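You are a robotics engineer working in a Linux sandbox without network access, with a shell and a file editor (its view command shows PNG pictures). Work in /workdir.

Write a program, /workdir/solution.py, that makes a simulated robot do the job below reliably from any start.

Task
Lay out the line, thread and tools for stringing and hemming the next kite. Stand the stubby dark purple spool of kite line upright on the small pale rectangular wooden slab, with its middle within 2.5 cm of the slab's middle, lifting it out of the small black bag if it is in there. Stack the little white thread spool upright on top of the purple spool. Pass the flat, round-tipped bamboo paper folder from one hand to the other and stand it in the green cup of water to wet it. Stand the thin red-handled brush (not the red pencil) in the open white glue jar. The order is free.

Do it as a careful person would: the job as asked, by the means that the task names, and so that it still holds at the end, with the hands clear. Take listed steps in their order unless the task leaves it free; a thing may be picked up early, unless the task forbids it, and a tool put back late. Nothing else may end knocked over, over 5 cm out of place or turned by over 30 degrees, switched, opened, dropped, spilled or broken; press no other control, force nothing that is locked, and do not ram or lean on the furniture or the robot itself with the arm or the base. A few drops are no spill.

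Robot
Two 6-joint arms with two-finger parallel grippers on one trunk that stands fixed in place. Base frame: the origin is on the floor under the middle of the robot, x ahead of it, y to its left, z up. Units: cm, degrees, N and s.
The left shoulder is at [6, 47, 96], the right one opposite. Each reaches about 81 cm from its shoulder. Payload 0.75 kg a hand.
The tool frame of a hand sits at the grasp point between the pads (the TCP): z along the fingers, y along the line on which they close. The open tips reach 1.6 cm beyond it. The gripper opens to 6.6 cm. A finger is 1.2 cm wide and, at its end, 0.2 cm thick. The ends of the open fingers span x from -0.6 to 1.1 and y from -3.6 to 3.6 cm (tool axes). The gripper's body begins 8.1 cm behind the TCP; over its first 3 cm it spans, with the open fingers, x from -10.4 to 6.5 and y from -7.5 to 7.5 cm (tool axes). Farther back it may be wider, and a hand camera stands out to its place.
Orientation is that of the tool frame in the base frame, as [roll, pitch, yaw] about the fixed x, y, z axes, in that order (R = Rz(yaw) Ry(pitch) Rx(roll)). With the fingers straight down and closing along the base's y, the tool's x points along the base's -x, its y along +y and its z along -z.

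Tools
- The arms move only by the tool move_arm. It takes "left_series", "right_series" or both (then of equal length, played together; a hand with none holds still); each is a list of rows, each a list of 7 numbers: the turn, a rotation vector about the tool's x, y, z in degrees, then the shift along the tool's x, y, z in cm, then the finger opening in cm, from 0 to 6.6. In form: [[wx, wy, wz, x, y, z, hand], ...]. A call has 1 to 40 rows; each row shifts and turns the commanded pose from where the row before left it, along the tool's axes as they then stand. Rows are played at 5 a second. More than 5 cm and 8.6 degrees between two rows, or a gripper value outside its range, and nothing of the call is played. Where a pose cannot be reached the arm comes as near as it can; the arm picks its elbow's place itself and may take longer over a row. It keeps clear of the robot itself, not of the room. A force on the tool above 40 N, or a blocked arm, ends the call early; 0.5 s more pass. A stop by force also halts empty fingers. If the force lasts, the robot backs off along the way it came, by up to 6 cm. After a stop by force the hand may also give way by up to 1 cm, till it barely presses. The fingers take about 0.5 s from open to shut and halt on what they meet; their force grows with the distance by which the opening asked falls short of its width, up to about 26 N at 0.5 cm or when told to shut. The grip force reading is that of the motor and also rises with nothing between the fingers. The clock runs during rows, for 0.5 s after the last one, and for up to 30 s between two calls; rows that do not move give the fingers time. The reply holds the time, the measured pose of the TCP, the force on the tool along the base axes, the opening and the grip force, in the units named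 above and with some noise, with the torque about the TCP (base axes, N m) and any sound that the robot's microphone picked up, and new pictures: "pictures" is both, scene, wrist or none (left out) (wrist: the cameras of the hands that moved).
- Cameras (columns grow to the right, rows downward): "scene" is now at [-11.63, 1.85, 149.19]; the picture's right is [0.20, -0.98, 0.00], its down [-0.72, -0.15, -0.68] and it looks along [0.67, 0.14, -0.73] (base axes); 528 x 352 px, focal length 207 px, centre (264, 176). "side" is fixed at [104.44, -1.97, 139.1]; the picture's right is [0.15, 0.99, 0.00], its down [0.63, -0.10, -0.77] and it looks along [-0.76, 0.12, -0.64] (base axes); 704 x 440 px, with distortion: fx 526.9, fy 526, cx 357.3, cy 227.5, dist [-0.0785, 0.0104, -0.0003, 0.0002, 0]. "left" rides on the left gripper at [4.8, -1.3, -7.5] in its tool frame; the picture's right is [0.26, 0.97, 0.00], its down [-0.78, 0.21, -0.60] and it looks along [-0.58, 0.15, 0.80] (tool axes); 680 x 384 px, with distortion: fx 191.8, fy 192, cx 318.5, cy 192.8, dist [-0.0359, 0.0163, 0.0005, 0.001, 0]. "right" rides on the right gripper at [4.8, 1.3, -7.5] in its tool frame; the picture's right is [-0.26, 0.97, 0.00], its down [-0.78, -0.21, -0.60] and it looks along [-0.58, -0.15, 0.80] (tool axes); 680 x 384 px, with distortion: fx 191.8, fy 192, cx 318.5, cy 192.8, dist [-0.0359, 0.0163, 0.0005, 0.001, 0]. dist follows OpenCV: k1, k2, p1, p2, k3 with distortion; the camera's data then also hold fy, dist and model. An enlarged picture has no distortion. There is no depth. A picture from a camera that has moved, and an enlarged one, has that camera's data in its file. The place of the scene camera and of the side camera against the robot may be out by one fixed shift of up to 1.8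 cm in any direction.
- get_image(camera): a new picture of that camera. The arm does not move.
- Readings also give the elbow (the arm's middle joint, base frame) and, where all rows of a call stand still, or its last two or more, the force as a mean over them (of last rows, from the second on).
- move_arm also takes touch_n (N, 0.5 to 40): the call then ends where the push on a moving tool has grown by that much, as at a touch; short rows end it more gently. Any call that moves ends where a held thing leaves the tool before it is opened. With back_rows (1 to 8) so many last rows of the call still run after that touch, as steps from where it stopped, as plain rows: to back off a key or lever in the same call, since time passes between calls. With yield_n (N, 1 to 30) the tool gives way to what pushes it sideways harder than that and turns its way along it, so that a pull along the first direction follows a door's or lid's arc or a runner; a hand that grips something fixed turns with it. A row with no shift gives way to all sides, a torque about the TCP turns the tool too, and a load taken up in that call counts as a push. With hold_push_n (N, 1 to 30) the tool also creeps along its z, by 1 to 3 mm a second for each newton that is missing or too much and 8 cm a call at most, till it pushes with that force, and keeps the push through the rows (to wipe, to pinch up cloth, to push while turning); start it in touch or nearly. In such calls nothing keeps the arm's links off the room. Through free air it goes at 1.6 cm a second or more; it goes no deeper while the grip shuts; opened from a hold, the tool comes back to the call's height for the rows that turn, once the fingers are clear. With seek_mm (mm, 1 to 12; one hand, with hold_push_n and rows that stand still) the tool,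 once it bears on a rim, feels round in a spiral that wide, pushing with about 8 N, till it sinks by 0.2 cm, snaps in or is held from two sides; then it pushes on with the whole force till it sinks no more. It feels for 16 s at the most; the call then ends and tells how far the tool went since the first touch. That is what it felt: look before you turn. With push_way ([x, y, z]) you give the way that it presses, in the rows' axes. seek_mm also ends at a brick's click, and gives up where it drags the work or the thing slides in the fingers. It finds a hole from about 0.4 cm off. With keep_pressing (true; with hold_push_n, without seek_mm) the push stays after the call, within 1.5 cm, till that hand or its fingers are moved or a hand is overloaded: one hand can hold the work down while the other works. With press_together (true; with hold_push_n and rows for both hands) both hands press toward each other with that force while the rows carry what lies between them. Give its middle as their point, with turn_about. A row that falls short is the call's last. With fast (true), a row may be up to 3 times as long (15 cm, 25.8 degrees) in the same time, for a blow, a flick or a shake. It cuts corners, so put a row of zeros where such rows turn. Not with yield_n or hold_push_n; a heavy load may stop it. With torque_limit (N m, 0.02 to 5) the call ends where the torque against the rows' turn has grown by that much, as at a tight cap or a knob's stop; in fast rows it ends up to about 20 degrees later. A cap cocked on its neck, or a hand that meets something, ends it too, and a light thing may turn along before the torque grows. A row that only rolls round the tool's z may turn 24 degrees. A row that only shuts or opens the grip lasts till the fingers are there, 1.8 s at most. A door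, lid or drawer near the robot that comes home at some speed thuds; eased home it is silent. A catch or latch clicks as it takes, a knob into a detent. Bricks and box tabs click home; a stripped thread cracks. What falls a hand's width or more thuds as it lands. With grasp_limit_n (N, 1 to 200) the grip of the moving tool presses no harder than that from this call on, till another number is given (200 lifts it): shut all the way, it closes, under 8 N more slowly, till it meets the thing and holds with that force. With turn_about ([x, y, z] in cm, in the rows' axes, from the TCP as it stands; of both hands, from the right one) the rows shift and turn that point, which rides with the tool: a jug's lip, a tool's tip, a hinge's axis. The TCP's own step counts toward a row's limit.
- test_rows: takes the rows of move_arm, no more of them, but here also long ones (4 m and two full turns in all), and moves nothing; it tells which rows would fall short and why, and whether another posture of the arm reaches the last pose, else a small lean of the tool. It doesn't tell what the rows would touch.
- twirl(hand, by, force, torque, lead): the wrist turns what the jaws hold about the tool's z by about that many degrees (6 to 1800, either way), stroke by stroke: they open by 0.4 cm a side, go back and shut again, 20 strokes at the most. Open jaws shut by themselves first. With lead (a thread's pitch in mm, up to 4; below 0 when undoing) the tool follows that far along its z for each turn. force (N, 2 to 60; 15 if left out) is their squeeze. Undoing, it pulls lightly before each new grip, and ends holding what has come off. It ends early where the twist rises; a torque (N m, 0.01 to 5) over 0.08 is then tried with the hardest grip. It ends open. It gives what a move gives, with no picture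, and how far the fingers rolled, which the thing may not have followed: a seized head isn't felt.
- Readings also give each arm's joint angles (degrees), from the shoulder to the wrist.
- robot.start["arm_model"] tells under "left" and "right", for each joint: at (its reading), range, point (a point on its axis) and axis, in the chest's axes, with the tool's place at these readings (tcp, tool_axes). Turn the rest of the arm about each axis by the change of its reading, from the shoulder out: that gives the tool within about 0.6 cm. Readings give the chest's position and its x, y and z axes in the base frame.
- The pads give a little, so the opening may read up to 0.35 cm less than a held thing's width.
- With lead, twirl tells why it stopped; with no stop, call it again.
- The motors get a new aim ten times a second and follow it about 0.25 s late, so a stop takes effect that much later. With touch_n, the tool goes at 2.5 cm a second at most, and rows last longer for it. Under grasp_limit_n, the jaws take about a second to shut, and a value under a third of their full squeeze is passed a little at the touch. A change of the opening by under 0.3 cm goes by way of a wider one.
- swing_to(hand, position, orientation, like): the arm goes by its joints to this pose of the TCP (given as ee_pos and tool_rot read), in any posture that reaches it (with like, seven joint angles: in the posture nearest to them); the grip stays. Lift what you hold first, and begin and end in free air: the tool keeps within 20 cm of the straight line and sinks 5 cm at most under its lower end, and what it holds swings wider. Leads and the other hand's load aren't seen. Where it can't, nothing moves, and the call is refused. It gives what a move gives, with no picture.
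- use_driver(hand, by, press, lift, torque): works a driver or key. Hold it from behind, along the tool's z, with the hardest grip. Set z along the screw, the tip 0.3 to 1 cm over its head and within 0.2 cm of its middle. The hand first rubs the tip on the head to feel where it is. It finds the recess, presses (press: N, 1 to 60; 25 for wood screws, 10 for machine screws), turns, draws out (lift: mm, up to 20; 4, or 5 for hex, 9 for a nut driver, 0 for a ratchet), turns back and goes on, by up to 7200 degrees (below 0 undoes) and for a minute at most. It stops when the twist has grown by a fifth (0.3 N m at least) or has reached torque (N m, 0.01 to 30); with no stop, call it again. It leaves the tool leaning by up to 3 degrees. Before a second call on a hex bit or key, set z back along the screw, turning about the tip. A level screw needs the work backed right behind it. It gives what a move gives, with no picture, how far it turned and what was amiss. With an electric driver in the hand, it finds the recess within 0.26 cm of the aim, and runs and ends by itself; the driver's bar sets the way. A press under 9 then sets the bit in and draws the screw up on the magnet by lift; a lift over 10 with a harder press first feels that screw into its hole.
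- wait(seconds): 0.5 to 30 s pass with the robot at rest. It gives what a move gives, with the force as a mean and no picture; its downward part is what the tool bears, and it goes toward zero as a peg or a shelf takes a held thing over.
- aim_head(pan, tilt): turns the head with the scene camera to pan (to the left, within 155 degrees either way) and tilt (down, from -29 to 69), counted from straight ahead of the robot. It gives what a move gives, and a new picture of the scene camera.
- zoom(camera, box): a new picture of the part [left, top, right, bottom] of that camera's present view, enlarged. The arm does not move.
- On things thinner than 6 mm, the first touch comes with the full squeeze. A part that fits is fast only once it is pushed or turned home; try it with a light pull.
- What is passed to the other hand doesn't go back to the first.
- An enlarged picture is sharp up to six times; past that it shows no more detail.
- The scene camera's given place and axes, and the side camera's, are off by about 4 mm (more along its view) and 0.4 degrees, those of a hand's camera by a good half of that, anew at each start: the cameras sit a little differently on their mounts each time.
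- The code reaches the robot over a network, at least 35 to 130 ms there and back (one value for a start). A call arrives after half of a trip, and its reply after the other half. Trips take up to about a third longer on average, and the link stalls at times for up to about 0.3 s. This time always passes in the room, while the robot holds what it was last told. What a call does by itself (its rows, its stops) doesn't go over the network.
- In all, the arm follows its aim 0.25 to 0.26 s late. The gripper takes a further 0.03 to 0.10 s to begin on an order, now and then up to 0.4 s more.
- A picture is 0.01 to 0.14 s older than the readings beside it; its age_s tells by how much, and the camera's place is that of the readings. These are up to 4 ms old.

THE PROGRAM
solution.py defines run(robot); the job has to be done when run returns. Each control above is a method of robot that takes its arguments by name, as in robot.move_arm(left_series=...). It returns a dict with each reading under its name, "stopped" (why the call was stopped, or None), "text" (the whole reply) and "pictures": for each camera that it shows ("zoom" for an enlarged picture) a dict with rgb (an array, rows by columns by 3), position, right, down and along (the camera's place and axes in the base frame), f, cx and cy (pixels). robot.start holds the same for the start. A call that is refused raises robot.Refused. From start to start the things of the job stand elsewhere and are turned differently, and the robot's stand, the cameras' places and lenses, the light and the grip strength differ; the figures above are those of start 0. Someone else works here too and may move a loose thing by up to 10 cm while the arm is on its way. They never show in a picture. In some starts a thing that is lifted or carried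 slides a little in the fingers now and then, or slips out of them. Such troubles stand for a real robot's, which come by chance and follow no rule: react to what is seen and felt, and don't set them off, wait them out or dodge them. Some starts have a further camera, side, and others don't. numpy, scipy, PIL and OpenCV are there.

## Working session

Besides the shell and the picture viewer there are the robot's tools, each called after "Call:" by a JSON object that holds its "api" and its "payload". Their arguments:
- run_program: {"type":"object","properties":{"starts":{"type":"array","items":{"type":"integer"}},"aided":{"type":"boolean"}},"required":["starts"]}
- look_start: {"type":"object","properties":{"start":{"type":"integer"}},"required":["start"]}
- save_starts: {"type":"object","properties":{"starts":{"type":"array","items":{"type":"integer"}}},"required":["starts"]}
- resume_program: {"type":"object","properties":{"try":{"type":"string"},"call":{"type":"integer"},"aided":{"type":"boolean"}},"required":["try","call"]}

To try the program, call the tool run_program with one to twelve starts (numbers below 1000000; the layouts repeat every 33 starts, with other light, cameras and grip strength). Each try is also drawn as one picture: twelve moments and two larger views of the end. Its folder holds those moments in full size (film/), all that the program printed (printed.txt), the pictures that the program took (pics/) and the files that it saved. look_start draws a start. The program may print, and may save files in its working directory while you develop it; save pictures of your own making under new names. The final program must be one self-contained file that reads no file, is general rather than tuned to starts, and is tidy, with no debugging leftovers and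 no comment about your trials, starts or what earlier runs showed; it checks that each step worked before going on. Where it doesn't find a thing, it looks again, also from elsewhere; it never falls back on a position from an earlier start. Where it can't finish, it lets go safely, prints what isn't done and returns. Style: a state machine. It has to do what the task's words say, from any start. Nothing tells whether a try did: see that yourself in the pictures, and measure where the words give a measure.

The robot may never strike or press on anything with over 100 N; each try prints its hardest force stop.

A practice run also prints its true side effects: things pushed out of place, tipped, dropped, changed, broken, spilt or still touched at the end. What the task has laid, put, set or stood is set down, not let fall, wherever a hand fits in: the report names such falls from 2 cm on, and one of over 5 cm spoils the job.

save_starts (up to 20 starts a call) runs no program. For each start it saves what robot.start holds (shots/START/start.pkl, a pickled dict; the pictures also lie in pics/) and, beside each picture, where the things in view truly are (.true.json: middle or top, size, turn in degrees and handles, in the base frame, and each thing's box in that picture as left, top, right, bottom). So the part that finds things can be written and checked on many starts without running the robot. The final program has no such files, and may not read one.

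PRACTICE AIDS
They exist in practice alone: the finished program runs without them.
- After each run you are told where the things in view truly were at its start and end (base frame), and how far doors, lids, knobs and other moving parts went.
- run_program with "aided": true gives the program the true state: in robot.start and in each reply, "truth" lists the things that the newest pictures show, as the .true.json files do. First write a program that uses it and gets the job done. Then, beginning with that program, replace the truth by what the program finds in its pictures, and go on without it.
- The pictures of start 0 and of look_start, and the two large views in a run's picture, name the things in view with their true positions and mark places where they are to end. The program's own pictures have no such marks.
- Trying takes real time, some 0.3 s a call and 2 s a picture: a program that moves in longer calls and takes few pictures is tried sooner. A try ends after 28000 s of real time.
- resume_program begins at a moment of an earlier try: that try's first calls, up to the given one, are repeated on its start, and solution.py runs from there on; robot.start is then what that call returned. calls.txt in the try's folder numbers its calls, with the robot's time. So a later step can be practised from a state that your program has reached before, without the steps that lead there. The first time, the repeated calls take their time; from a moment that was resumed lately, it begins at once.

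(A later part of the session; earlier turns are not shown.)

```bash
cd /workdir && cat src/70_job.py
```

```text
# ---------------------------------------------------------------- the job

class State(Enum):
    START = auto()
    SURVEY = auto()
    SEARCH = auto()
    CHOOSE = auto()
    PICK = auto()
    UNBAG = auto()
    UNSNAG = auto()
    RETURN_BAG = auto()
    HAND_OVER = auto()
    PLACE = auto()
    SET_ASIDE = auto()
    RECOVER = auto()
    FINISH = auto()


@dataclass
class Step:
    """One thing that is to stand on or in another."""

    thing: Thing
    target: Thing
    wording: str
    holds: tuple  # where along its axis it may be held for that, the best place first
    tries: int = 0

    def holds_good(self):
        thing, target = self.thing, self.target
        if not (thing.seen and target.seen and thing.stands):
            return False
        off = thing.place - target.top
        if thing.is_stick:
            return length(np.cross(thing.place - target.place, thing.pose[:3, 2])) < 2.5 and off[2] < 2
        return length(off[:2]) < min(2, target.half[0] / 2) and abs(off[2] - thing.half[2]) < 0.7


def centred(grip):
    """A thing's pose in the tool frame, once the fingers have pushed its axis into their middle."""
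    axis = grip[:3, 2]
    return pose(rot(np.cross(axis, unit(axis * [1, 0, 1]))) @ grip[:3, :3], grip[:3, 3] * [1, 0, 1])


class Worker:
    """The state machine. Each state is a method of the same name that returns the next state."""

    MOST_TRIES, MOST_NEW_PLANS, MOST_SETBACKS, MOST_STATES = 6, 5, 14, 200
    PARK = {"left": pose(hand_turn(-75 * DEG, 20 * DEG), [38, 42, 100]),
            "right": pose(hand_turn(70 * DEG, 20 * DEG), [42, -37, 100])}
    LOOKOUTS = {"left": pose(hand_turn([-110 * DEG, 0], [0, -5 * DEG]), [[46, 24, 96], [40, 12, 95]]),
                "right": pose(hand_turn([0, 60 * DEG], [-5 * DEG, 5 * DEG]), [[38, -8, 94], [54, -18, 94]])}

    def __init__(self, robot):
        self.rig = Rig(robot)
        self.arms = list(self.rig.arms.values())
        self.bench = bench = Bench(self.rig)
        self.planner = Planner(bench)
        self.steps = [Step(bench.brush, bench.jar, "standing the brush in the glue jar", (4, 2.5, 5.5, 7)),
                      Step(bench.folder, bench.cup, "passing the paper folder and standing it in the cup", (5, 4, 6)),
                      Step(bench.purple, bench.slab, "standing the purple spool on the slab", (0.5,)),
                      Step(bench.white, bench.purple, "stacking the white spool on the purple one", (0.5,))]
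        self.step = self.arm = self.grasp = self.carry = None  # the step in hand, and how it is to go
        self.grip = None  # the pose of the held thing in the tool frame of self.arm
        self.giver = None  # the arm that has passed the folder on
        self.searched = False
        self.new_plans = self.setbacks = self.bag_pushes = 0

    def work(self):
        state = State.START
        for _ in range(self.MOST_STATES):
            try:
                state = getattr(self, state.name.lower())()
            except Setback as setback:
                print(f"Setback: {setback}")
                self.setbacks += 1
                state = State.RECOVER if self.setbacks < self.MOST_SETBACKS else State.FINISH
            if state is State.FINISH:
                break
        self.finish()

    # ---- states

    def start(self):
        """Clears the view, maps the table and lets each hand find itself on that map."""
        rig, slab = self.rig, self.bench.slab
        for arm in self.arms:
            rig.swing(arm, self.PARK[arm.side])
        view = rig.map_table()
        if self.bench.locate(slab, [view]):
            sight = view.pose[:3, 3] - slab.place
            _, by_size = slab.fit([view], slab.pose, [0.1, 0.1, 3, 0, 0, 0], pose(np.c_[X, Y, sight / sight[2]]), 0.1)
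            rig.lower_head(view, by_size[2, 3] - slab.place[2] + 0.2)
        for arm in self.arms:
            rig.find_mount(arm)
        self.survey()
        return State.SEARCH

    def survey(self):
        """Finds everything afresh, with the hands out of the way."""
        for arm in self.arms:
            self.park(arm)
        hands = [self.rig.hand_view(arm) for arm in self.arms]
        views = [self.rig.scene_view(), *hands]
        for thing in self.bench.things:
            thing.seen = self.bench.locate(thing, views)
        spools = [thing for thing in (self.bench.purple, self.bench.white) if thing.seen]
        self.bench.bag.locate(views, [apply(thing.pose, thing.corners) for thing in spools])
        self.searched, self.new_plans = False, 0
        return State.CHOOSE

    def search(self):
        """Looks down on the table from several places, for whatever has not been seen."""
        self.searched = True
        for arm in self.arms:
            for lookout in self.LOOKOUTS[arm.side]:
                self.go(arm, lookout, OPEN)
                view = self.rig.hand_view(arm)
                for thing in self.bench.things:
                    thing.seen = thing.seen or self.bench.locate(thing, [view], margin=0.1)
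        return State.CHOOSE

    def choose(self):
        """Takes up the first open step for which there is a way."""
        steps = [step for step in self.open_steps() if step.tries < self.MOST_TRIES]
        if not self.searched and not all(step.thing.seen and step.target.seen for step in steps):
            return State.SEARCH
        waiting = [step.thing for step in self.open_steps()]
        steps = [step for step in steps if step.thing.seen and step.target.seen and step.target not in waiting]
        for options in (self.direct_options, self.detour_options):
            for step in steps:
                grasp, arm, carry = min(options(step), key=lambda option: option[0].cost)
                if grasp:
                    self.step, self.arm, self.grasp, self.carry = step, arm, grasp.pose, carry
                    return State.PICK
        return State.RETURN_BAG if self.bench.bag.astray() and self.bag_pushes < 3 else State.FINISH

    def pick(self):
        """Comes down on the thing in stages, looking at each, then grips and lifts it."""
        rig, arm, thing, bag = self.rig, self.arm, self.step.thing, self.bench.bag
        planned, opening = thing.pose, self.planner.pick_opening(thing)
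        tips = apply(self.grasp, hand_parts(opening)[0])[:, 2].min()

        def above(height):
            veer = about(Z, np.cross(planned[:3, 2], thing.pose[:3, 2])[2])
            return pose(veer, [*thing.place[:2], planned[2, 3] + height]) @ shifted(self.grasp, -planned[:3, 3])

        def over_top(gap):
            return above(np.clip(apply(thing.pose, thing.corners)[:, 2].max() + gap - tips, 0, HOVER - 1))

        self.go(arm, above(HOVER), self.planner.hover_opening(thing, above(HOVER)))
        if self.look(arm, thing):
            return State.CHOOSE
        rig.move(arm, [over_top(2.5 if bag.touches(thing) else 1.2)], 8, opening)
        if self.look(arm, thing):
            return State.CHOOSE
        self.step.tries += 1
        gap = 0.3
        if bag.holds(thing):  # fingers that spread over the spool's top push the bag's wall aside
            rig.grip(arm, 1.5)
            rig.move(arm, [over_top(0.55)], 4)
            rig.settle(arm, over_top(0.55))
            rig.grip(arm, 2.5, 3.5, opening)
            gap = 1.1 if self.look(arm, thing) else 0.55
        rig.move(arm, [over_top(gap), over_top(-1.2)], 4, touching=thing.is_stick)
        if (arm.pose - over_top(-1.2))[2, 3] > 0.6:
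            rig.move(arm, [shifted(arm.pose, 3 * Z)], 6)
            raise Setback(f"a finger could not get down beside the {thing.name}")
        if not np.allclose(over_top(-1.2), above(0)):
            rig.move(arm, [above(0)], 4)
        rig.settle(arm, above(0), 0.25)
        rig.grip(arm, 0, 0)
        if not max(EMPTY, thing.width - 0.9) < arm.opening < 2 * thing.half[1] + 0.4:
            raise Setback(f"the fingers missed the {thing.name}")
        self.grip = centred(inv(arm.pose) @ thing.pose)
        if bag.touches(thing):
            return State.UNBAG
        rig.move(arm, [shifted(arm.pose, 3 * Z)], 6)
        return self.carry

    def unbag(self):
        """Lifts the spool over the bag's rim and sways it. If the bag sways too, it sets it back."""
        rig, arm, thing, bag = self.rig, self.arm, self.step.thing, self.bench.bag
        start, charts = arm.pose, []
        for way in (6.5 * Z, 7 * Z + 3.5 * Y, 7 * Z):
            rig.move(arm, [shifted(start, way)], 4)
            view = rig.scene_view(bag.place, tiles=1, focal=1000)
            charts.append(bag.chart([view], [apply(arm.pose @ self.grip, thing.corners)]))
            if len(charts) > 1 and not bag.stirred(*charts[-2:]):
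                return self.carry
        rig.move(arm, [start], 4, touching=True)
        self.let_go(arm)
        self.planner.snagged.append(start[:3, 1])
        return State.UNSNAG

    def unsnag(self):
        """Slides one open finger down between the spool and the bag, to part them."""
        rig, arm, thing, bag = self.rig, self.arm, self.step.thing, self.bench.bag
        self.look(arm, thing)
        opening, across = thing.width + 1.2, bearing(thing.place - bag.place) + circle(180) + 90 * DEG
        poke = self.planner.poking(arm, thing.top - 2.5 * Z, across, opening, [6 * Z], thing)
        if poke:
            self.go(arm, shifted(poke.pose, 6 * Z), opening)
            rig.move(arm, [poke.pose], 3)
            self.let_go(arm)
        return State.SURVEY

    def return_bag(self):
        """Draws the bag back to where it was, with the fingertips inside its wall."""
        bag, opening = self.bench.bag, 2.0
        self.bag_pushes += 1
        ahead = unit(bag.home - bag.place)
        tips, way = bag.place + 3 * ahead + (0.8 - Bag.WAIST) * Z, bag.home - bag.place + ahead
        poke, arm = min([(self.planner.poking(arm, tips, bearing(ahead) + circle(90), opening, [6 * Z, way]), arm)
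                         for arm in self.arms], key=lambda option: option[0].cost)
        if poke:
            self.go(arm, shifted(poke.pose, 6 * Z), opening)
            self.rig.hand_view(arm)
            for stop in (0 * Z, way, way - ahead + 6 * Z):
                self.rig.move(arm, [shifted(poke.pose, stop)], 4)
        return State.SURVEY

    def hand_over(self):
        """Holds the folder out; the other hand takes its free end, and the first lets go."""
        rig, planner, giver, folder = self.rig, self.planner, self.arm, self.bench.folder
        taker = self.other(giver)
        self.look(giver)
        meeting = planner.placing(giver, folder, self.grip, planner.meetings(giver, taker))
        if not meeting or planner.room_between_hands(inv(self.grip)[None])[0] < 0.7:
            return State.SET_ASIDE
        self.go(giver, meeting.pose @ inv(self.grip))
        end = planner.END_GRIPS[planner.taking_effort(taker, meeting.pose @ planner.END_GRIPS).argmin()]

        def before_end(distance):
            return giver.pose @ self.grip @ end @ pose(place=-distance * Z)

        rig.move(taker, planner.way(taker, before_end(RETREAT + 6), OPEN) + [before_end(RETREAT)], opening=OPEN)
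        self.look(taker)
        rig.move(taker, [before_end(4.5)], 8, 4)
        self.look(taker)
        rig.move(taker, [before_end(3.8), before_end(0)], 5)
        rig.settle(taker, before_end(0), 0.2)
        rig.grip(taker, 1.5, 0, 0)
        if not 0.2 < taker.opening < 1.3:
            raise Setback("the other hand missed the paper folder")
        self.grip = inv(taker.pose) @ giver.pose @ self.grip
        self.arm, self.giver, self.carry = taker, giver, State.PLACE
        self.let_go(giver)
        return State.PLACE

    def place(self):
        """Brings the thing over its target, lowers it while the target stays put, and lets go."""
        rig, arm, thing, target = self.rig, self.arm, self.step.thing, self.step.target
        goal = self.planner.placing(arm, thing, self.grip, self.planner.goals(thing, target))
        if not goal:
            return State.SET_ASIDE
        planned = target.place

        def tool(share):
            return shifted(goal.pose, target.place - planned + share * goal.way) @ inv(self.grip)

        self.go(arm, tool(1))
        if self.look(arm, target):
            return State.PLACE
        rig.move(arm, [tool(0.85), tool(0.6 if thing.is_stick else 0.25)], 5)
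        if self.look(arm, refit=not thing.is_stick):
            rig.move(arm, [shifted(arm.pose, 0.5 * goal.way)], 8)
            return State.PLACE
        rig.move(arm, [tool(0)], 4 if thing.is_stick else 2.5, touching=True)
        self.let_go(arm)
        return State.SURVEY

    def set_aside(self):
        """Puts the held thing down on a free part of the table."""
        arm, thing = self.arm, self.step.thing
        spot = self.planner.placing(arm, thing, self.grip, self.planner.spare_places(arm, thing))
        tool = (spot.pose if spot else thing.pose) @ inv(self.grip)
        tool = shifted(tool, Z * max(0, TABLE - apply(tool, np.vstack(hand_parts(thing.width)))[:, 2].min()))
        self.go(arm, shifted(tool, 4 * Z))
        if self.look(arm):
            return self.carry
        self.rig.move(arm, [tool], 3, touching=True)
        self.let_go(arm)
        return State.SURVEY

    def recover(self):
        """Frees the empty hands, and carries on with what is still held."""
        if self.rig.table is None:
            return State.START
        if self.grip is not None:
            self.rig.grip(self.arm, 0, 0)
            if self.arm.opening < EMPTY:
                self.grip = None
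        for arm in sorted(self.arms, key=self.holds):
            if not self.holds(arm) and arm.jaws < OPEN:
                self.let_go(arm)
            elif not arm.aim_known:
                self.rig.move(arm, [shifted(arm.pose, 3 * Z)], 6)
            if not arm.aim_known:
                self.rig.swing(arm, arm.pose)
        if self.grip is None:
            return State.SURVEY
        self.step.tries += 1
        return self.carry if self.step.tries < self.MOST_TRIES else State.SET_ASIDE

    def finish(self):
        """Leaves the hands empty and clear, and says what is not done."""
        self.new_plans = self.MOST_NEW_PLANS
        try:
            if self.grip is not None and self.arm.opening > EMPTY:
                self.set_aside()
            for arm in self.arms:
                self.park(arm)
        except Setback as setback:
            print(f"Could not clear the hands: {setback}")
        for step in self.open_steps():
            print(f"Not done: {step.wording}")
        if not self.open_steps():
            print("All done.")

    # ---- what the states share

    def open_steps(self):
        return [step for step in self.steps
                if not step.holds_good() or step.thing is self.bench.folder and not self.giver]

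    def other(self, arm):
        return self.arms[1 - self.arms.index(arm)]

    def holds(self, arm):
        return arm is self.arm and self.grip is not None

    def arms_for(self, thing):
        """A folder that has been passed on stays with the second hand."""
        return [self.other(self.giver)] if thing is self.bench.folder and self.giver else self.arms

    def direct_options(self, step):
        """Ways to do a step in one go, each as (grasp, arm, the state after the pick)."""
        planner, thing, holds = self.planner, step.thing, step.holds
        if thing is self.bench.folder and not self.giver:
            taker, giver = sorted(self.arms, key=lambda arm: length(arm.shoulder - step.target.place))
            meetings = planner.meetings(giver, taker)
            return [(planner.picking(giver, thing, (-2, -1, -3, 0, -4, -5), meetings, True), giver, State.HAND_OVER)]
        if not thing.is_stick and not thing.stands:
            holds = (0,)
        elif self.bench.bag.touches(thing):  # the nearer the bag's wall, the shallower the grip
            holds = (np.clip(2.9 - abs(self.bench.bag.gap(thing.place) + 0.5), 0.2, 1.5),)
        goals = planner.goals(thing, step.target)
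        return [(planner.picking(arm, thing, holds, goals), arm, State.PLACE) for arm in self.arms_for(thing)]

    def detour_options(self, step):
        """Ways to lay a thing elsewhere, from where its step may be done."""
        planner, thing = self.planner, step.thing
        holds = (0, -2, 2, -3.5, 4, -5.5, 6, 7) if thing.is_stick else (0.5,)
        return [(planner.picking(arm, thing, holds, planner.spare_places(arm, thing)), arm, State.SET_ASIDE)
                for arm in self.arms_for(thing)]

    def park(self, arm):
        if length((arm.pose - self.PARK[arm.side])[:3, 3]) > 7 or arm.jaws < OPEN:
            self.rig.move(arm, self.planner.way(arm, self.PARK[arm.side], OPEN), opening=OPEN)

    def go(self, arm, target, opening=None):
        """Takes a hand to a pose by a clear way, once the other is parked."""
        self.park(self.other(arm))
        if self.holds(arm):
            self.rig.move(arm, self.planner.way(arm, target, arm.opening, self.step.thing, self.grip), 13)
        else:
            self.rig.move(arm, self.planner.way(arm, target, OPEN), opening=opening)

    def look(self, arm, needed=None, refit=True):
        """Looks from a hand and from the head; tells whether what has moved calls for a new plan."""
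        middle = arm.pose[:3, 3] if needed is None else (arm.pose[:3, 3] + needed.place) / 2
        hand = self.rig.hand_view(arm)
        views = [self.rig.scene_view(middle, tiles=1, focal=1000), hand]
        held = None if self.grip is None else self.step.thing
        if held and self.arm.opening < EMPTY:
            raise Setback(f"the {held.name} has slipped out")
        slid = bool(held and refit and self.refit_grip(views))
        moved = self.bench.review(views, needed, held) or slid
        self.new_plans += moved
        return moved and self.new_plans <= self.MOST_NEW_PLANS

    def refit_grip(self, views):
        """Sees how the held thing sits between the fingers; tells whether it has slid much."""
        thing, tool = self.step.thing, self.arm.pose
        before, pads = tool @ self.grip, tool @ pose(place=[PAD_MIDDLE, 0, 1])
        best = thing.fit(views, before, [0.2, 0.12, 0.2, 0.01, 0.015, 0.01], pads)
        drooping = np.sign(PAD_MIDDLE - self.grip[0, 3])  # its weight swings it away from the palm
        for swivel in (0, 20, -20, 40, -40, 60, 80, 100):
            guess = pads @ pose(about(Y, drooping * swivel * DEG)) @ inv(pads) @ before
            match, at = thing.fit(views, guess, [0.4, 0.15, 0.4, 0.02, 0.1, 0.02], pads, 0.3)
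            best = best_fit([best, (match - 0.12, at)])
            if best[0] > (0.45 if swivel else 0.3):
                break
        if best[0] < 0.25:
            return False
        slid = length(difference(best[1], before) * [1, 1, 1, 8, 8, 8]) > 1.5
        if slid and thing.is_stick:  # it may have run out lengthwise as well
            best = thing.fit(views, best[1], [0.1, 0.1, 1.5, 0.01, 0.01, 0.02], best[1])
        self.grip = inv(tool) @ best[1]
        return slid

    def let_go(self, arm):
        """Opens the fingers gently and draws the hand clear."""
        thing = self.step.thing
        if self.holds(arm):
            thing.pose, self.grip = arm.pose @ self.grip, None
        wide = max(arm.opening, self.planner.release_opening(thing))
        self.rig.grip(arm, min(arm.opening + 0.7, wide), wide)
        clear = shifted(arm.pose, self.planner.way_out(thing, arm.pose))
        self.rig.move(arm, [clear if arm.slack(clear) > 0 else shifted(arm.pose, RETREAT * Z)], 8)


def run(robot):
    Worker(robot).work()
```

```bash
cd /workdir && cat src/10_geometry.py src/20_arm.py
```

```text
"""Lays out the line, thread, paper folder and glue brush for the next kite.

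Lengths are in cm and angles in radians, unless a name or a comment says degrees.
Everything is placed in one frame, that of the table as the scene camera sees it. Each hand
finds its own true pose in that frame by matching the wood grain in its camera's pictures.
"""
import itertools
from dataclasses import dataclass
from enum import Enum, auto
from functools import cached_property

import cv2
import numpy as np
from scipy import ndimage
from scipy.spatial import ConvexHull
from scipy.spatial.transform import Rotation

SIDES = ("left", "right")
X, Y, Z = np.eye(3)
DEG = np.pi / 180
TABLE = 71.8  # height given to the table top; the hands learn where that is for them


# ---------------------------------------------------------------- geometry

def rot(vector):
    """Rotation matrices from rotation vectors."""
    vector = np.array(vector, float)
    flat = Rotation.from_rotvec(vector.reshape(-1, 3)).as_matrix()
    return flat.reshape(vector.shape[:-1] + (3, 3))


def about(axis, angle):
    return rot(np.asarray(angle, float)[..., None] * axis)


def rotvec(matrix):
    return Rotation.from_matrix(matrix).as_rotvec()


def pose(turn=np.eye(3), place=(0, 0, 0)):
    """4 x 4 poses; either part may be a stack."""
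    turn, place = np.asarray(turn), np.asarray(place)
    out = np.zeros(np.broadcast_shapes(turn.shape[:-2], place.shape[:-1]) + (4, 4))
    out[..., :3, :3], out[..., :3, 3], out[..., 3, 3] = turn, place, 1
    return out


def inv(poses):
    return np.linalg.inv(poses)


def apply(poses, points):
    return np.asarray(points) @ poses[..., :3, :3].swapaxes(-1, -2) + poses[..., None, :3, 3]


def shifted(poses, by):
    return pose(place=by) @ poses


def difference(a, b):
    """Shift and rotation vector that lead from pose b to pose a."""
    return np.r_[a[:3, 3] - b[:3, 3], rotvec(a[:3, :3] @ b[:3, :3].T)]


def length(vectors):
    return np.linalg.norm(vectors, axis=-1)


def unit(vectors):
    return vectors / np.maximum(length(vectors), 1e-9)[..., None]


def bearing(vectors):
    return np.arctan2(vectors[..., 1], vectors[..., 0])


def level(angle):
    """Horizontal unit vectors at these bearings."""
    angle = np.asarray(angle, float)
    return np.stack([np.cos(angle), np.sin(angle), np.zeros_like(angle)], -1)


def combinations(*choices):
    """One flat array for each list of choices; together they run through all combinations."""
    return [a.ravel() for a in np.meshgrid(*choices, indexing="ij")]


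def lattice(xs, ys, zs):
    return np.stack(combinations(xs, ys, zs), -1).astype(float)


def circle(step):
    """Angles all round, this many degrees apart."""
    return np.arange(0, 360, step) * DEG


def filled(corners, spacing=1.5):
    """Points about this far apart throughout a convex body, its edges included."""
    corners = corners[::len(corners) // 40 + 1]
    a, b = np.triu_indices(len(corners))
    points = np.linspace(corners[a], corners[b], 24).reshape(-1, 3)
    points = points[np.argsort(-length(points - corners.mean(0)))]
    return points[np.unique(np.floor(points / spacing), axis=0, return_index=True)[1]]


def hand_turn(heading, tilt):
    """Tool axes with level jaws and the fingers tilted from straight down toward the heading."""
    return about(Z, heading) @ about(Y, -np.asarray(tilt)) @ np.diag([-1.0, 1.0, -1.0])


def climb(score, spread, rounds=6, tries=160):
    """Maximises a vectorised score near zero by a random search that narrows."""
    dice = np.random.default_rng(0)
    best, spread = np.zeros(len(spread)), np.array(spread, float)
    for _ in range(rounds):
        trial = best + dice.normal(size=(tries, len(best))) * spread
        trial[0] = best
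        best, spread = trial[np.argmax(score(trial))], spread * 0.55
    return best


# ---------------------------------------------------------------- arms

OPEN = 6.6
EMPTY = 0.12  # jaws that shut to less than this hold nothing
FINGERTIP = 1.6  # how far the tips reach beyond the TCP
PAD_MIDDLE = 0.3  # tool x of the pads' middle line
PLATE_FRONT, PLATE_HEIGHT = 18.5, 83.5  # the edge of the plate that bears the arms


def hand_parts(opening):
    """Corners of the convex pieces of a hand, in its tool frame: two fingers, two knuckles, the body."""
    wedge = np.array([[-0.15, 0, 1.6], [0.9, 0, 1.6], [-0.15, 0.1, 1.6], [0.9, 0.1, 1.6],
                      [-1.25, 0, -5.2], [2.0, 0, -5.2], [-0.9, 2.8, -3], [1.6, 2.8, -3]])
    knuckle = np.vstack([lattice([-1, 1.9], [1.6, 4], [-3.1]), lattice([-1.4, 2.2], [0, 4.6], [-4.8, -7])])
    fingers = [(part + [0, opening / 2, 0]) * [1, sign, 1] for part in (wedge, knuckle) for sign in (-1, 1)]
    return fingers + [lattice([-3.5, 3.5], [-7.5, 7.5], [-7.5, -11]),
                      lattice([-10.4, 6.5], [-3.2, 3.2], [-7.5, -13]),
                      lattice([-3.5, 3.5], [-3.5, 3.5], [-11, -23])]


class Arm:
    """Kinematics of one arm, with what has been learnt of its errors and its friction.

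    The angles are waist, shoulder, elbow, forearm roll, wrist pitch and wrist roll; all are
    zero with the arm stretched level along x.
    """

    AXES = (Z, Y, Y, X, Y, X)
    TOOL = about(Y, 90 * DEG)
    # Joint offsets, sag of four joints, tool shift and turn, table shift, turn and scale.
    ERROR_SPREAD = np.r_[np.array([0.8, 0.6, 0.7, 2.2, 1.5, 3, 0.6, 0.3, 0.3, 0.4]) * DEG,
                         [0.1] * 3, [0.3 * DEG] * 3, [1.5] * 3, [0.4 * DEG] * 3, 0.007]
    DRIFT = np.r_[[0.06 * DEG] * 6, [0] * 17]
    PICTURE_SPREAD = np.r_[[0.03] * 3, [0.12 * DEG] * 3]

    def __init__(self, start, side):
        self.side = side
        model, joints = start["arm_model"][side], [0, 1, 3, 4, 5, 6]
        chest = pose(np.array(start["chest axes"]).T, start["chest position"])
        chain = apply(chest, [model["point"][i] for i in (1, 3, 5)] + [model["tcp"]])
        self.shoulder, self.links = chain[0], length(np.diff(chain, axis=0))
        self.errors = np.zeros(len(self.ERROR_SPREAD))
        self.doubt = np.diag(self.ERROR_SPREAD ** 2)
        # How far the command leads each joint while that turns backward and forward.
        self.lead = np.array([[-0.2, -1.85, -0.6, -0.25, -0.35, -0.25], [0.2, -0.25, 0.25, 0.25, 0.3, 0.25]]) * DEG
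        self.read(start)
        self.command, self.aim_known, self.jaws = self.angles, False, OPEN
        self.camera = inv(self.reading) @ camera_pose(start["pictures"][side])

        axes = np.array(model["axis"])[joints] @ chest[:3, :3].T
        sense = np.sign([a @ t @ b for a, t, b in zip(axes, self.link_turns(self.angles), self.AXES)])
        travel = (np.array(model["range"]) - np.array(start[side + "_joint angles"])[:, None])[joints] * DEG
        self.end_stops = np.sort(self.angles[:, None] + sense[:, None] * travel).T
        self.limits = self.end_stops.copy()
        self.limits[0, [2, 4]] = 10 * DEG, 15 * DEG  # off the straight elbow and wrist
        self.limits[:, 3] = -130 * DEG, 130 * DEG

    def read(self, reply):
        turn = Rotation.from_euler("xyz", reply[self.side + "_tool_rot"], degrees=True)
        self.reading = pose(turn.as_matrix(), reply[self.side + "_ee_pos"])
        self.angles = self.ideal_angles(self.reading)
        self.opening = reply[self.side + "_gripper_width"]

    def link_turns(self, angles):
        turns = [about(axis, angles[..., i]) for i, axis in enumerate(self.AXES)]
        return list(itertools.accumulate(turns, np.matmul))

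    def skeleton(self, angles):
        """Elbow, wrist and tool pose of the arm as built."""
        turns = self.link_turns(angles)
        elbow = self.shoulder + turns[1][..., 0] * self.links[0]
        wrist = elbow + turns[2][..., 0] * self.links[1]
        return elbow, wrist, pose(turns[5] @ self.TOOL, wrist + turns[5][..., 0] * self.links[2])

    def ideal_angles(self, poses):
        upper, fore, hand = self.links
        reach = poses[..., :3, 3] - hand * poses[..., :3, 2] - self.shoulder
        elbow = np.arccos(np.clip((length(reach) ** 2 - upper ** 2 - fore ** 2) / (2 * upper * fore), -1, 1))
        shoulder = (-np.arctan2(reach[..., 2], length(reach[..., :2]))
                    - np.arctan2(fore * np.sin(elbow), upper + fore * np.cos(elbow)))
        forearm = about(Z, bearing(reach)) @ about(Y, shoulder + elbow)
        m = forearm.swapaxes(-1, -2) @ poses[..., :3, :3] @ self.TOOL.T
        return np.stack([bearing(reach), shoulder, elbow, np.arctan2(m[..., 1, 0], -m[..., 2, 0]),
                         np.arccos(np.clip(m[..., 0, 0], -1, 1)), np.arctan2(m[..., 0, 1], m[..., 0, 2])], -1)

    @staticmethod
    def joint_errors(angles, errors):
        _, shoulder, elbow, roll, pitch, _ = np.moveaxis(angles, -1, 0)
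        fore, zero = shoulder + elbow, np.zeros_like(roll)
        load = np.stack([zero, (np.cos(shoulder) + np.cos(fore)) * 0.7, np.cos(fore),
                         np.cos(fore) * np.sin(roll) * np.sin(pitch),
                         np.cos(fore) * np.cos(roll) * np.cos(pitch) - np.sin(fore) * np.sin(pitch), zero], -1)
        return errors[:6] + load * np.r_[0, errors[6:10], 0]

    def true_pose(self, angles, errors=None):
        """Where the tool really is when the joints read these angles."""
        e = self.errors if errors is None else errors
        tool = self.skeleton(angles + self.joint_errors(angles, e))[2] @ pose(rot(e[13:16]), e[10:13])
        tool[..., :3, 3] = (tool[..., :3, 3] - self.shoulder) * (1 + e[22])
        return pose(rot(e[19:22]), self.shoulder + e[16:19]) @ tool

    def angles_for(self, poses):
        """What the joints must read for the tool to really be at these poses."""
        e = self.errors
        tool = inv(pose(rot(e[19:22]), self.shoulder + e[16:19])) @ poses
        tool[..., :3, 3] = tool[..., :3, 3] / (1 + e[22]) + self.shoulder
        angles = self.ideal_angles(tool @ inv(pose(rot(e[13:16]), e[10:13])))
        return angles - self.joint_errors(angles - e[:6], e)

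    @property
    def pose(self):
        return self.true_pose(self.angles)

    @property
    def offset(self):
        """How far the arm's foot stands from its given place."""
        return self.errors[16:19]

    def plate(self, shares, xs):
        """Points on the plate that bears the arms, these shares of the way from its middle to this arm."""
        return lattice(xs, np.multiply(shares, self.shoulder[1]), [PLATE_HEIGHT]) + self.offset

    def slack(self, poses):
        """Degrees left to the nearest joint limit; below zero where a pose is out of reach."""
        angles = self.angles_for(poses)
        return np.minimum(angles - self.limits[0], self.limits[1] - angles).min(-1) / DEG

    def learn(self, camera, covariance):
        """Kalman update of the errors from a measured pose of the hand's camera; odd ones count less."""
        def predict(errors):
            return self.true_pose(self.angles, errors) @ self.camera

        expected = predict(self.errors)
        slope = np.array([difference(predict(self.errors + step), expected)
                          for step in np.eye(len(self.errors)) * 1e-4]).T / 1e-4
        doubt = self.doubt + np.diag(self.DRIFT ** 2)
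        noise = covariance + np.diag(self.PICTURE_SPREAD ** 2)
        surprise, spread = difference(camera, expected), slope @ doubt @ slope.T + noise
        oddness = max(1, surprise @ inv(spread) @ surprise / 15)
        gain = doubt @ slope.T @ inv(spread + (oddness ** 2 - 1) * covariance)
        self.errors = self.errors + gain @ surprise
        self.doubt = doubt - gain @ slope @ doubt

    def commands_along(self, angles):
        """Joint commands that lead the wanted angles by as much as friction holds them back."""
        lead, commands = self.command - self.angles, []
        for before, after in zip([self.angles, *angles], angles):
            lead = np.clip(lead + 10 * (after - before), *self.lead)
            commands.append(after + lead)
        return np.array(commands)

    def learn_friction(self, wanted, moved):
        """Adapts the leads of the joints that were still being dragged when a move ended."""
        for way, sign in enumerate((-1, 1)):
            dragged = np.isclose(self.command - wanted, self.lead[way]) & (moved * sign > 0.1 * DEG)
            self.lead[way] += dragged * np.clip(0.5 * (wanted - self.angles), -0.25 * DEG, 0.25 * DEG)
        self.lead = np.sort(np.clip(self.lead, -2.5 * DEG, 1.5 * DEG), axis=0)
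```

```bash
cd /workdir && cat src/50_things.py
```

```text
# ---------------------------------------------------------------- the things

class Edge:
    """The outline of one convex part of a thing in one view, less what nearer parts hide."""

    def __init__(self, view, at, part, nearer):
        corners, self.colour, weight = part
        self.view, self.pixel = view, view.pixel_size(at[:3, 3])
        pixels = view.project(apply(at, corners))
        order = cv2.convexHull(pixels, returnPoints=False)[:, 0]
        self.hull, loop = pixels[order], corners[np.r_[order, order[0]]]
        run = np.r_[0, np.cumsum(length(np.diff(loop, axis=0)))]
        count = int(np.clip(run[-1] * 2, 10, 44))
        marks = (np.arange(count) + 0.5) * run[-1] / count
        points, ahead = [np.stack([np.interp(marks + step, run, c) for c in loop.T], 1) for step in (-0.03, 0.03)]
        shown = [all(cv2.pointPolygonTest(edge.hull, pixel.tolist(), True) < -1 for edge in nearer)
                 for pixel in view.project(apply(at, points))]
        self.points, self.ahead = np.float32(points[shown]), np.float32(ahead[shown])
        girth = cv2.arcLength(self.hull, True) * self.pixel + 1e-6
        breadth = 2 * cv2.contourArea(self.hull) * self.pixel ** 2 / girth
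        self.weight = weight * np.clip(breadth / 0.4, 0.01, 1) * min(girth, run[-1]) / count / max(self.pixel, 0.06)

    def evidence(self, poses, softness):
        """For each pose: how much of the outline the view confirms, and how much it could show."""
        pixels, ahead = [self.view.project(apply(np.float32(poses), p)) for p in (self.points, self.ahead)]
        along = np.moveaxis(ahead - pixels, -1, 0)
        x, y = along / (np.hypot(*along) + 1e-6)
        edges = sample(self.view.edges(softness / self.pixel), pixels)
        seen = np.tanh(np.maximum(edges[..., 0] * (x * x - y * y) + edges[..., 1] * 2 * x * y, -0.3))
        inward = np.stack([-y, x], -1) * max(2, 0.8 * softness / self.pixel)
        if self.colour:
            inside, outside = sample(self.view.mask(self.colour), np.array([pixels + inward, pixels - inward]))
            seen = (seen - 0.6 * outside * np.clip(1 - 2 * seen, 0, 1)) * (0.2 + 0.8 * inside)
        clear = sample(self.view.clear, pixels) * (1 - 0.8 * sample(self.view.mask("black"), pixels + inward))
        return self.weight * np.array([(seen * clear).sum(-1), clear.sum(-1)])


class Shape:
    """Convex parts, each as (corners, colour, weight), that can be fitted to pictures.

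    The doubt counts against matches that rest on a short outline.
    """

    def __init__(self, parts, doubt=0):
        self.parts, self.doubt = parts, doubt
        self.corners = np.vstack([corners for corners, _, _ in parts])
        self.half = np.abs(self.corners).max(0)

    def matcher(self, views, at):
        """A function that tells, from 0 to 1, how well poses near this one fit the views."""
        edges, whole = [], 0
        for view in views:
            nearer = []
            for part in sorted(self.parts, key=lambda part: view.pixel_size(apply(at, part[0]).mean(0))):
                nearer.append(Edge(view, at, part, nearer))
            edges += [edge for edge in nearer if len(edge.points)]
            whole = max(whole, sum(edge.weight * len(edge.points) for edge in nearer))

        def match(poses, softness=0, credit=0):
            confirmed, shown = sum(edge.evidence(poses, softness) for edge in edges)
            hidden = 0.35 * np.maximum(whole - shown, 0)
            return (confirmed + credit * hidden) / (shown + hidden + self.doubt)

        return match

    def fit(self, views, guess, spread, pivot=None, softness=0.2):
        """The best match near a guess, and its pose. The spread is along and about the pivot's axes."""
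        pivot = pose(place=guess[:3, 3]) if pivot is None else pivot
        match, best = self.matcher(views, guess), np.zeros(6)

        def moved(steps):
            return pivot @ pose(rot((steps * spread)[..., 3:]), (steps * spread)[..., :3]) @ inv(pivot) @ guess

        for soft, reach, rounds in ((softness, 1, 3), (0, 0.3, 4)):
            best = best + climb(lambda e: match(moved(best + e), soft) - 0.004 * ((best + e) ** 2).sum(-1),
                                reach * (np.array(spread) > 0), rounds)
        return float(match(moved(best))), moved(best)

    def best_of(self, views, stacks, spread, sifting=1):
        """The best fit from among stacks of similar poses, which the first few views sift."""
        trials, guesses = [], []
        for poses in filter(len, stacks):
            scores = self.matcher(views[:sifting], poses[len(poses) // 2])(poses, 0.25)
            trials += [(scores[i], poses[i]) for i in np.argsort(-scores)[:60]]
        for _, trial in sorted(trials, key=lambda entry: -entry[0])[:800]:
            apart = [length((trial - guess)[:3, 2:].T) @ [1, 1 if len(guesses) < 4 else 0.2] for guess in guesses]
            if len(guesses) < 8 and min(apart, default=2) > 1.3:
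                guesses.append(trial)
        return best_fit(self.fit(views, guess, spread) for guess in guesses)


def best_fit(fits):
    return max(fits, key=lambda fit: fit[0], default=(0, None))


class Thing(Shape):
    """A thing of the job. Its frame is at its middle, with z up when it stands.

    Each way in which it can rest is given as its turns, and as (point, colour) pairs that a
    place must show to be worth trying. A match under `least` does not count as finding it.
    """

    def __init__(self, name, least, parts, rests):
        super().__init__(parts)
        self.name, self.least, self.rests = name, least, rests
        self.body = filled(self.corners)
        self.width = 2 * self.corners[self.corners[:, 2] > 0, 1].max()
        self.is_stick = self.half[2] > 5 * self.half[1]
        self.sliding = [0.3, 0.3, 0, 0, 0, 0.3 / self.half.max()]
        self.pose, self.seen = None, False

    @property
    def place(self):
        return self.pose[:3, 3]

    @property
    def top(self):
        return self.place + Z * self.half[2]

    @property
    def stands(self):
        return abs(self.pose[2, 2]) > 0.6

    def resting(self, view, ground):
        """Stacks of poses in which it might rest on these points, by the colours in a view."""
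        for turns, probes in self.rests:
            for turn in turns:
                places = ground - Z * (self.corners @ turn[2]).min()
                for point, colour in probes:
                    places = places[sample(view.mask(colour), view.project(places + turn @ point)) > 0.2]
                if self.is_stick:  # off the slab, its colour must end at both of its sides somewhere
                    sides = apply(pose(turn, places), lattice([0], [-2.2, 2.2], [-4, 0, 4]))
                    beside = sample(view.mask(colour), view.project(sides)).reshape(-1, 2, 3)
                    places = places[(beside.max(1).min(1) < 0.2) | (places[:, 2] > TABLE + 0.8)]
                yield pose(turn, places)

    def leaning(self, vessel):
        """Stacks of poses in which it might lean on a vessel's rim from within."""
        for toward, spin in zip(*combinations(circle(30), circle(30)[:6])):
            veer, lean, inset = combinations(np.arange(-12, 13, 6) * DEG, np.arange(14, 43, 4) * DEG, [0.5, 1, 1.5])
            turns = rot(level(toward + veer + 90 * DEG) * lean[:, None]) @ about(Z, spin)
            yield self.sunk(vessel, turns, vessel.half[0] - inset, 0.5)

    def on_rim(self, view, vessel):
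        """Stacks of poses in which it might lie with one end on the table and the other on a vessel's rim."""
        point, colour = self.rests[0][1][0]
        veer, aside, lean = np.radians(combinations(range(-8, 9, 4), range(-72, 73, 9), range(26, 63, 4)))
        for toward, flip in zip(*combinations(circle(20), circle(180))):
            poses = self.sunk(vessel, about(Z, toward + veer) @ about(Y, lean), np.zeros(len(lean)), 0)
            poses = shifted(poses @ pose(about(X, flip)), 0.3 * Z - vessel.half[0] * level(toward + aside))
            yield poses[sample(view.mask(colour), view.project(apply(poses, [point])[:, 0])) > 0.2]

    def sunk(self, vessel, turns, offset, foot):
        """Poses that cross a vessel's mouth this far off its middle, with the foot this high."""
        axis = turns[..., 2]
        inside = (2 * vessel.half[2] - foot) / axis[:, 2:]
        return pose(turns, vessel.top + level(bearing(axis)) * offset[:, None] + axis * (self.half[2] - inside))

    def upper_end(self):
        """The part that shows above a vessel; glue and glare leave nothing of its colour to go by."""
        end = self.corners[self.corners[:, 2] > 2]
        return Shape([(np.vstack([end, end * [1, 1, 0.2]]), None, 1)], doubt=50)


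def turned(*profile):
    """Corners of a round body, from its (radius, z) pairs."""
    return np.vstack([level(circle(9)) * radius + Z * z for radius, z in profile])


def lying(headings):
    return about(Z, headings) @ about(Y, 90 * DEG)


def spool(name, least, flange, waist, hole, height, colour, end_colour):
    parts = [(turned((waist, -height / 2), (waist, height / 2)), colour, 0.7)]
    for end in (-height / 2, height / 2):
        parts += [(turned((flange, end)), end_colour, 1), (turned((hole, end * 1.001)), None, 1.4)]
    return Thing(name, least, parts, [([np.eye(3)], [(0.6 * flange * X + height / 2 * Z, end_colour)]),
                                      (lying(circle(12)[:15]), [(-waist * X, colour)])])


def make_things():
    slab = Thing("slab", 0.55,
                 [(lattice([-5.5, 5.5], [-8, 8], [0.45]), "pale", 1),
                  (lattice([-5.5, 5.5], [-8, 8], [-0.45]), None, 0.3)],
                 [(about(Z, circle(8)), [(4 * X + 6 * Y, "pale"), (-4 * X, "pale")])])
    cup = Thing("cup", 0.35,
                [(turned((3.1, -4.25), (3.85, 4.25)), "green", 1), (turned((3.8, 4.25)), "green", 1)],
                [([np.eye(3)], [(-3 * Z, "green")])])
    jar = Thing("glue jar", 0.38,
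                [(turned((3.0, -4.6), (3.38, -4.2), (3.38, 2.0), (2.8, 3.0)), "light", 1),
                 (turned((2.8, 4.55)), "light", 0.6), (turned((2.4, 4.6)), None, 0.6)],
                [([np.eye(3)], [(0 * Z, "light")])])
    purple = spool("purple spool", 0.25, 2.1, 1.85, 0.8, 4.0, "purple", "mauve")
    white = spool("white spool", 0.42, 1.4, 1.25, 0.33, 4.3, "white", "white")
    flank = np.array([[0, 1.05, 7.45], [0, 1.05, -5.7], [0, 0.8, -6.6], [0, 0.3, -7.4]])
    folder = Thing("paper folder", 0.54,
                   [(np.vstack([flank, flank * [1, -1, 1]]) + X * face, "pale", 1) for face in (-0.33, 0.33)],
                   [(lying(circle(5)), [(5 * Z, "pale"), (-5 * Z, "pale")])])
    head = np.vstack([lattice([-0.3, 0.3], [-0.5, 0.5], [-4.7]), lattice([-0.2, 0.2], [-0.62, 0.62], [-8.65])])
    brush = Thing("brush", 0.35,
                  [(turned((0.35, -4.7), (0.28, 8.65)), "red", 1), (head, "light", 1.5)],
                  [(lying(circle(5)), [(along * Z, "red")]) for along in (-3, 5)])
    return slab, cup, jar, purple, white, folder, brush


class Bag:
    """The limp black bag, known by an oval round its waist."""

    RADIUS, WAIST = 6.2, 2.5

    def __init__(self, rig):
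        self.rig = rig
        self.rim = self.place = self.home = None

    def chart(self, views, hiding):
        """A map of the table: above zero where the bag shows, below where not, zero where hidden."""
        points, dark, clear = self.rig.table.points + self.WAIST * Z, 0, 1e-3
        for view in views:
            pixels = view.project(points)
            shown = sample(view.without(hiding), pixels) / view.pixel_size(points.mean((0, 1)))
            dark += shown * sample(np.max([view.mask("black"), view.mask("dark"), view.mask("grey") / 2], 0), pixels)
            clear += shown
        return np.float32((dark / clear - 0.45) * (clear > 0.1))

    def locate(self, views, hiding):
        """Finds the oval that holds the most of the bag's colour and the least of any other."""
        table, chart = self.rig.table, self.chart(views, hiding)
        rough = np.where(table.top, cv2.filter2D(chart, -1, disc(self.RADIUS / table.CELL)), 0)
        middle = table.points[np.unravel_index(rough.argmax(), rough.shape)]
        near = length(table.points - middle) < 1.8 * self.RADIUS

        def radii(ovals, ways):
            x, y = ways[..., 0], ways[..., 1]
            return self.RADIUS + ovals[..., 2:3] * x * x + ovals[..., 3:4] * y * y + ovals[..., 4:] * x * y

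        def content(ovals):
            offsets = table.points[near] - middle - ovals[:, None, :2] @ [X, Y]
            inside = np.clip(radii(ovals, unit(offsets)) - length(offsets) + 0.5, 0, 1)
            return inside @ chart[near] - 4 * (ovals[:, 2:] ** 4).sum(1)

        best, ring = climb(content, [1, 1, 0.7, 0.7, 0.7]), level(circle(10))
        if content(best[None])[0] > 60:
            self.place = middle + np.r_[best[:2], self.WAIST]
            self.rim = self.place + radii(best, ring)[:, None] * ring
            self.home = self.place if self.home is None else self.home

    def stirred(self, before, after):
        """Whether it has moved between two charts."""
        near = self.gap(self.rig.table.points) < 7
        return dilate(erode(near & (before * after < -0.08), 1), 1).sum() > 4 + 0.025 * (near & (after > 0)).sum()

    def astray(self):
        return self.rim is not None and length(self.place - self.home) > 2.5

    def gap(self, points):
        """How far points lie outside it; below zero within it."""
        if self.rim is None:
            return np.full(points.shape[:-1], np.inf)
        normals = unit(np.cross(np.roll(self.rim, -1, 0) - np.roll(self.rim, 1, 0), Z))
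        return ((points - self.place) @ normals.T - ((self.rim - self.place) * normals).sum(1)).max(-1)

    def touches(self, thing):
        """Whether a spool is in it or against it."""
        return not thing.is_stick and self.gap(thing.place) < thing.half[0] + 0.5

    def holds(self, thing):
        return self.touches(thing) and self.gap(thing.place) < -0.8


class Bench:
    """Where the things on the table were last seen."""

    def __init__(self, rig):
        self.rig = rig
        self.things = make_things()
        self.slab, self.cup, self.jar, self.purple, self.white, self.folder, self.brush = self.things
        self.vessels = {self.folder: self.cup, self.brush: self.jar}
        self.bag = Bag(rig)

    def support(self, points, border=0.0):
        """The height of the table or the slab at these points."""
        if self.slab.pose is None:
            return np.full(len(points), TABLE)
        over = (np.abs(apply(inv(self.slab.pose), points)) < self.slab.half + border)[:, :2].all(-1)
        return np.where(over, self.slab.top[2], TABLE)

    def ground(self, thing, reach):
        """The points on which a thing may rest, within some reach of where it was."""
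        points = self.rig.table.points[self.rig.table.top]
        if thing is not self.slab:
            points[:, 2] = self.support(points)
        if thing is self.white and self.purple.seen and self.purple.stands:
            points = np.vstack([points, self.purple.top + lattice(*[np.arange(-1.6, 1.7, 0.4)] * 2, [0])])
        return points if thing.pose is None else points[length((points - thing.place)[:, :2]) < reach]

    def in_vessel(self, stick, views, bar):
        """The fit of a stick that leans in its vessel, scored so that a match at the bar just counts."""
        poses = stick.leaning(self.vessels[stick])
        match, at = stick.upper_end().best_of(views, poses, [0.2, 0.2, 0.2, 0.03, 0.03, 0.1], sifting=3)
        return match + stick.least - bar, at

    def sightings(self, thing, views, reach):
        """Fits of a thing in turn: where it was, fallen on a rim, at rest anywhere, in its vessel."""
        known = thing.pose is not None
        put_in = known and thing.is_stick and thing.stands
        if known:
            yield self.in_vessel(thing, views, 0.32) if put_in else thing.fit(views, thing.pose, thing.sliding)
        for vessel in self.vessels.values():
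            if known and thing.is_stick and vessel.seen and len(views) > 1:
                match, at = thing.best_of(views, thing.on_rim(views[0], vessel), [0.3] * 3 + [0.03] * 3, sifting=3)
                yield match - 0.1, at
        for view in views:
            yield thing.best_of(sorted(views, key=lambda other: other is not view),
                                thing.resting(view, self.ground(thing, reach)), thing.sliding)
        if known and not put_in and thing.is_stick and self.vessels[thing].seen:
            yield self.in_vessel(thing, views, 0.45)

    def locate(self, thing, views, reach=np.inf, margin=0.0):
        """Finds a thing in the views; tells whether they show it."""
        best = 0, None
        for sighting in self.sightings(thing, views, reach):
            best = best_fit([best, sighting])
            if best[0] > thing.least + 0.2:
                break
        if best[1] is None:
            return False
        if len(views) > 1 and best[0] < 0.7 and thing not in self.vessels.values():
            propped = thing.fit(views, best[1], [0.3, 0.3, 0.3] + [0.25 / thing.half.max()] * 3)
            best = propped if propped[0] > best[0] + 0.12 else best
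        if thing is self.purple and self.bag.gap(best[1][:3, 3]) < 0:
            margin -= 0.1  # the bag may hide nearly all of it
        if best[0] > thing.least + margin:
            thing.pose = best[1]
        return best[0] > thing.least + margin

    def review(self, views, needed, held):
        """Finds the needed thing anew, and any other that has left its place; tells if one has."""
        moved = False
        for thing in self.things:
            if thing is held or not thing.seen or thing.is_stick and thing.stands:
                continue
            before = thing.pose
            gone = thing.matcher(views, before)(before, 0.15, credit=1) < thing.least - 0.05
            if thing is needed:
                if not self.locate(thing, views, reach=13 if gone else 3) and gone:
                    raise Setback(f"the {thing.name} is no longer in sight")
            elif gone:
                self.locate(thing, views, reach=13, margin=0.12)
            moved |= length(thing.place - before[:3, 3]) > 0.8 or thing.pose[:3, 2] @ before[:3, 2] < 0.98
        return moved

    def obstacles(self, ignored=None, with_bag=True):
        """Points to keep the hands off: the things, the bag and the robot's own stand."""
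        points = [apply(thing.pose, thing.body) for thing in self.things
                  if thing.pose is not None and thing is not ignored]
        if with_bag and self.bag.rim is not None:
            points += [self.bag.rim, self.bag.rim + Bag.WAIST * Z]
        for arm in self.rig.arms.values():
            points += [arm.plate(np.linspace(0, 1.2, 24), [PLATE_FRONT]),
                       arm.shoulder + arm.offset + turned((9, -9), (8, -4), (8, 1))[::3]]
        return np.vstack(points)
```

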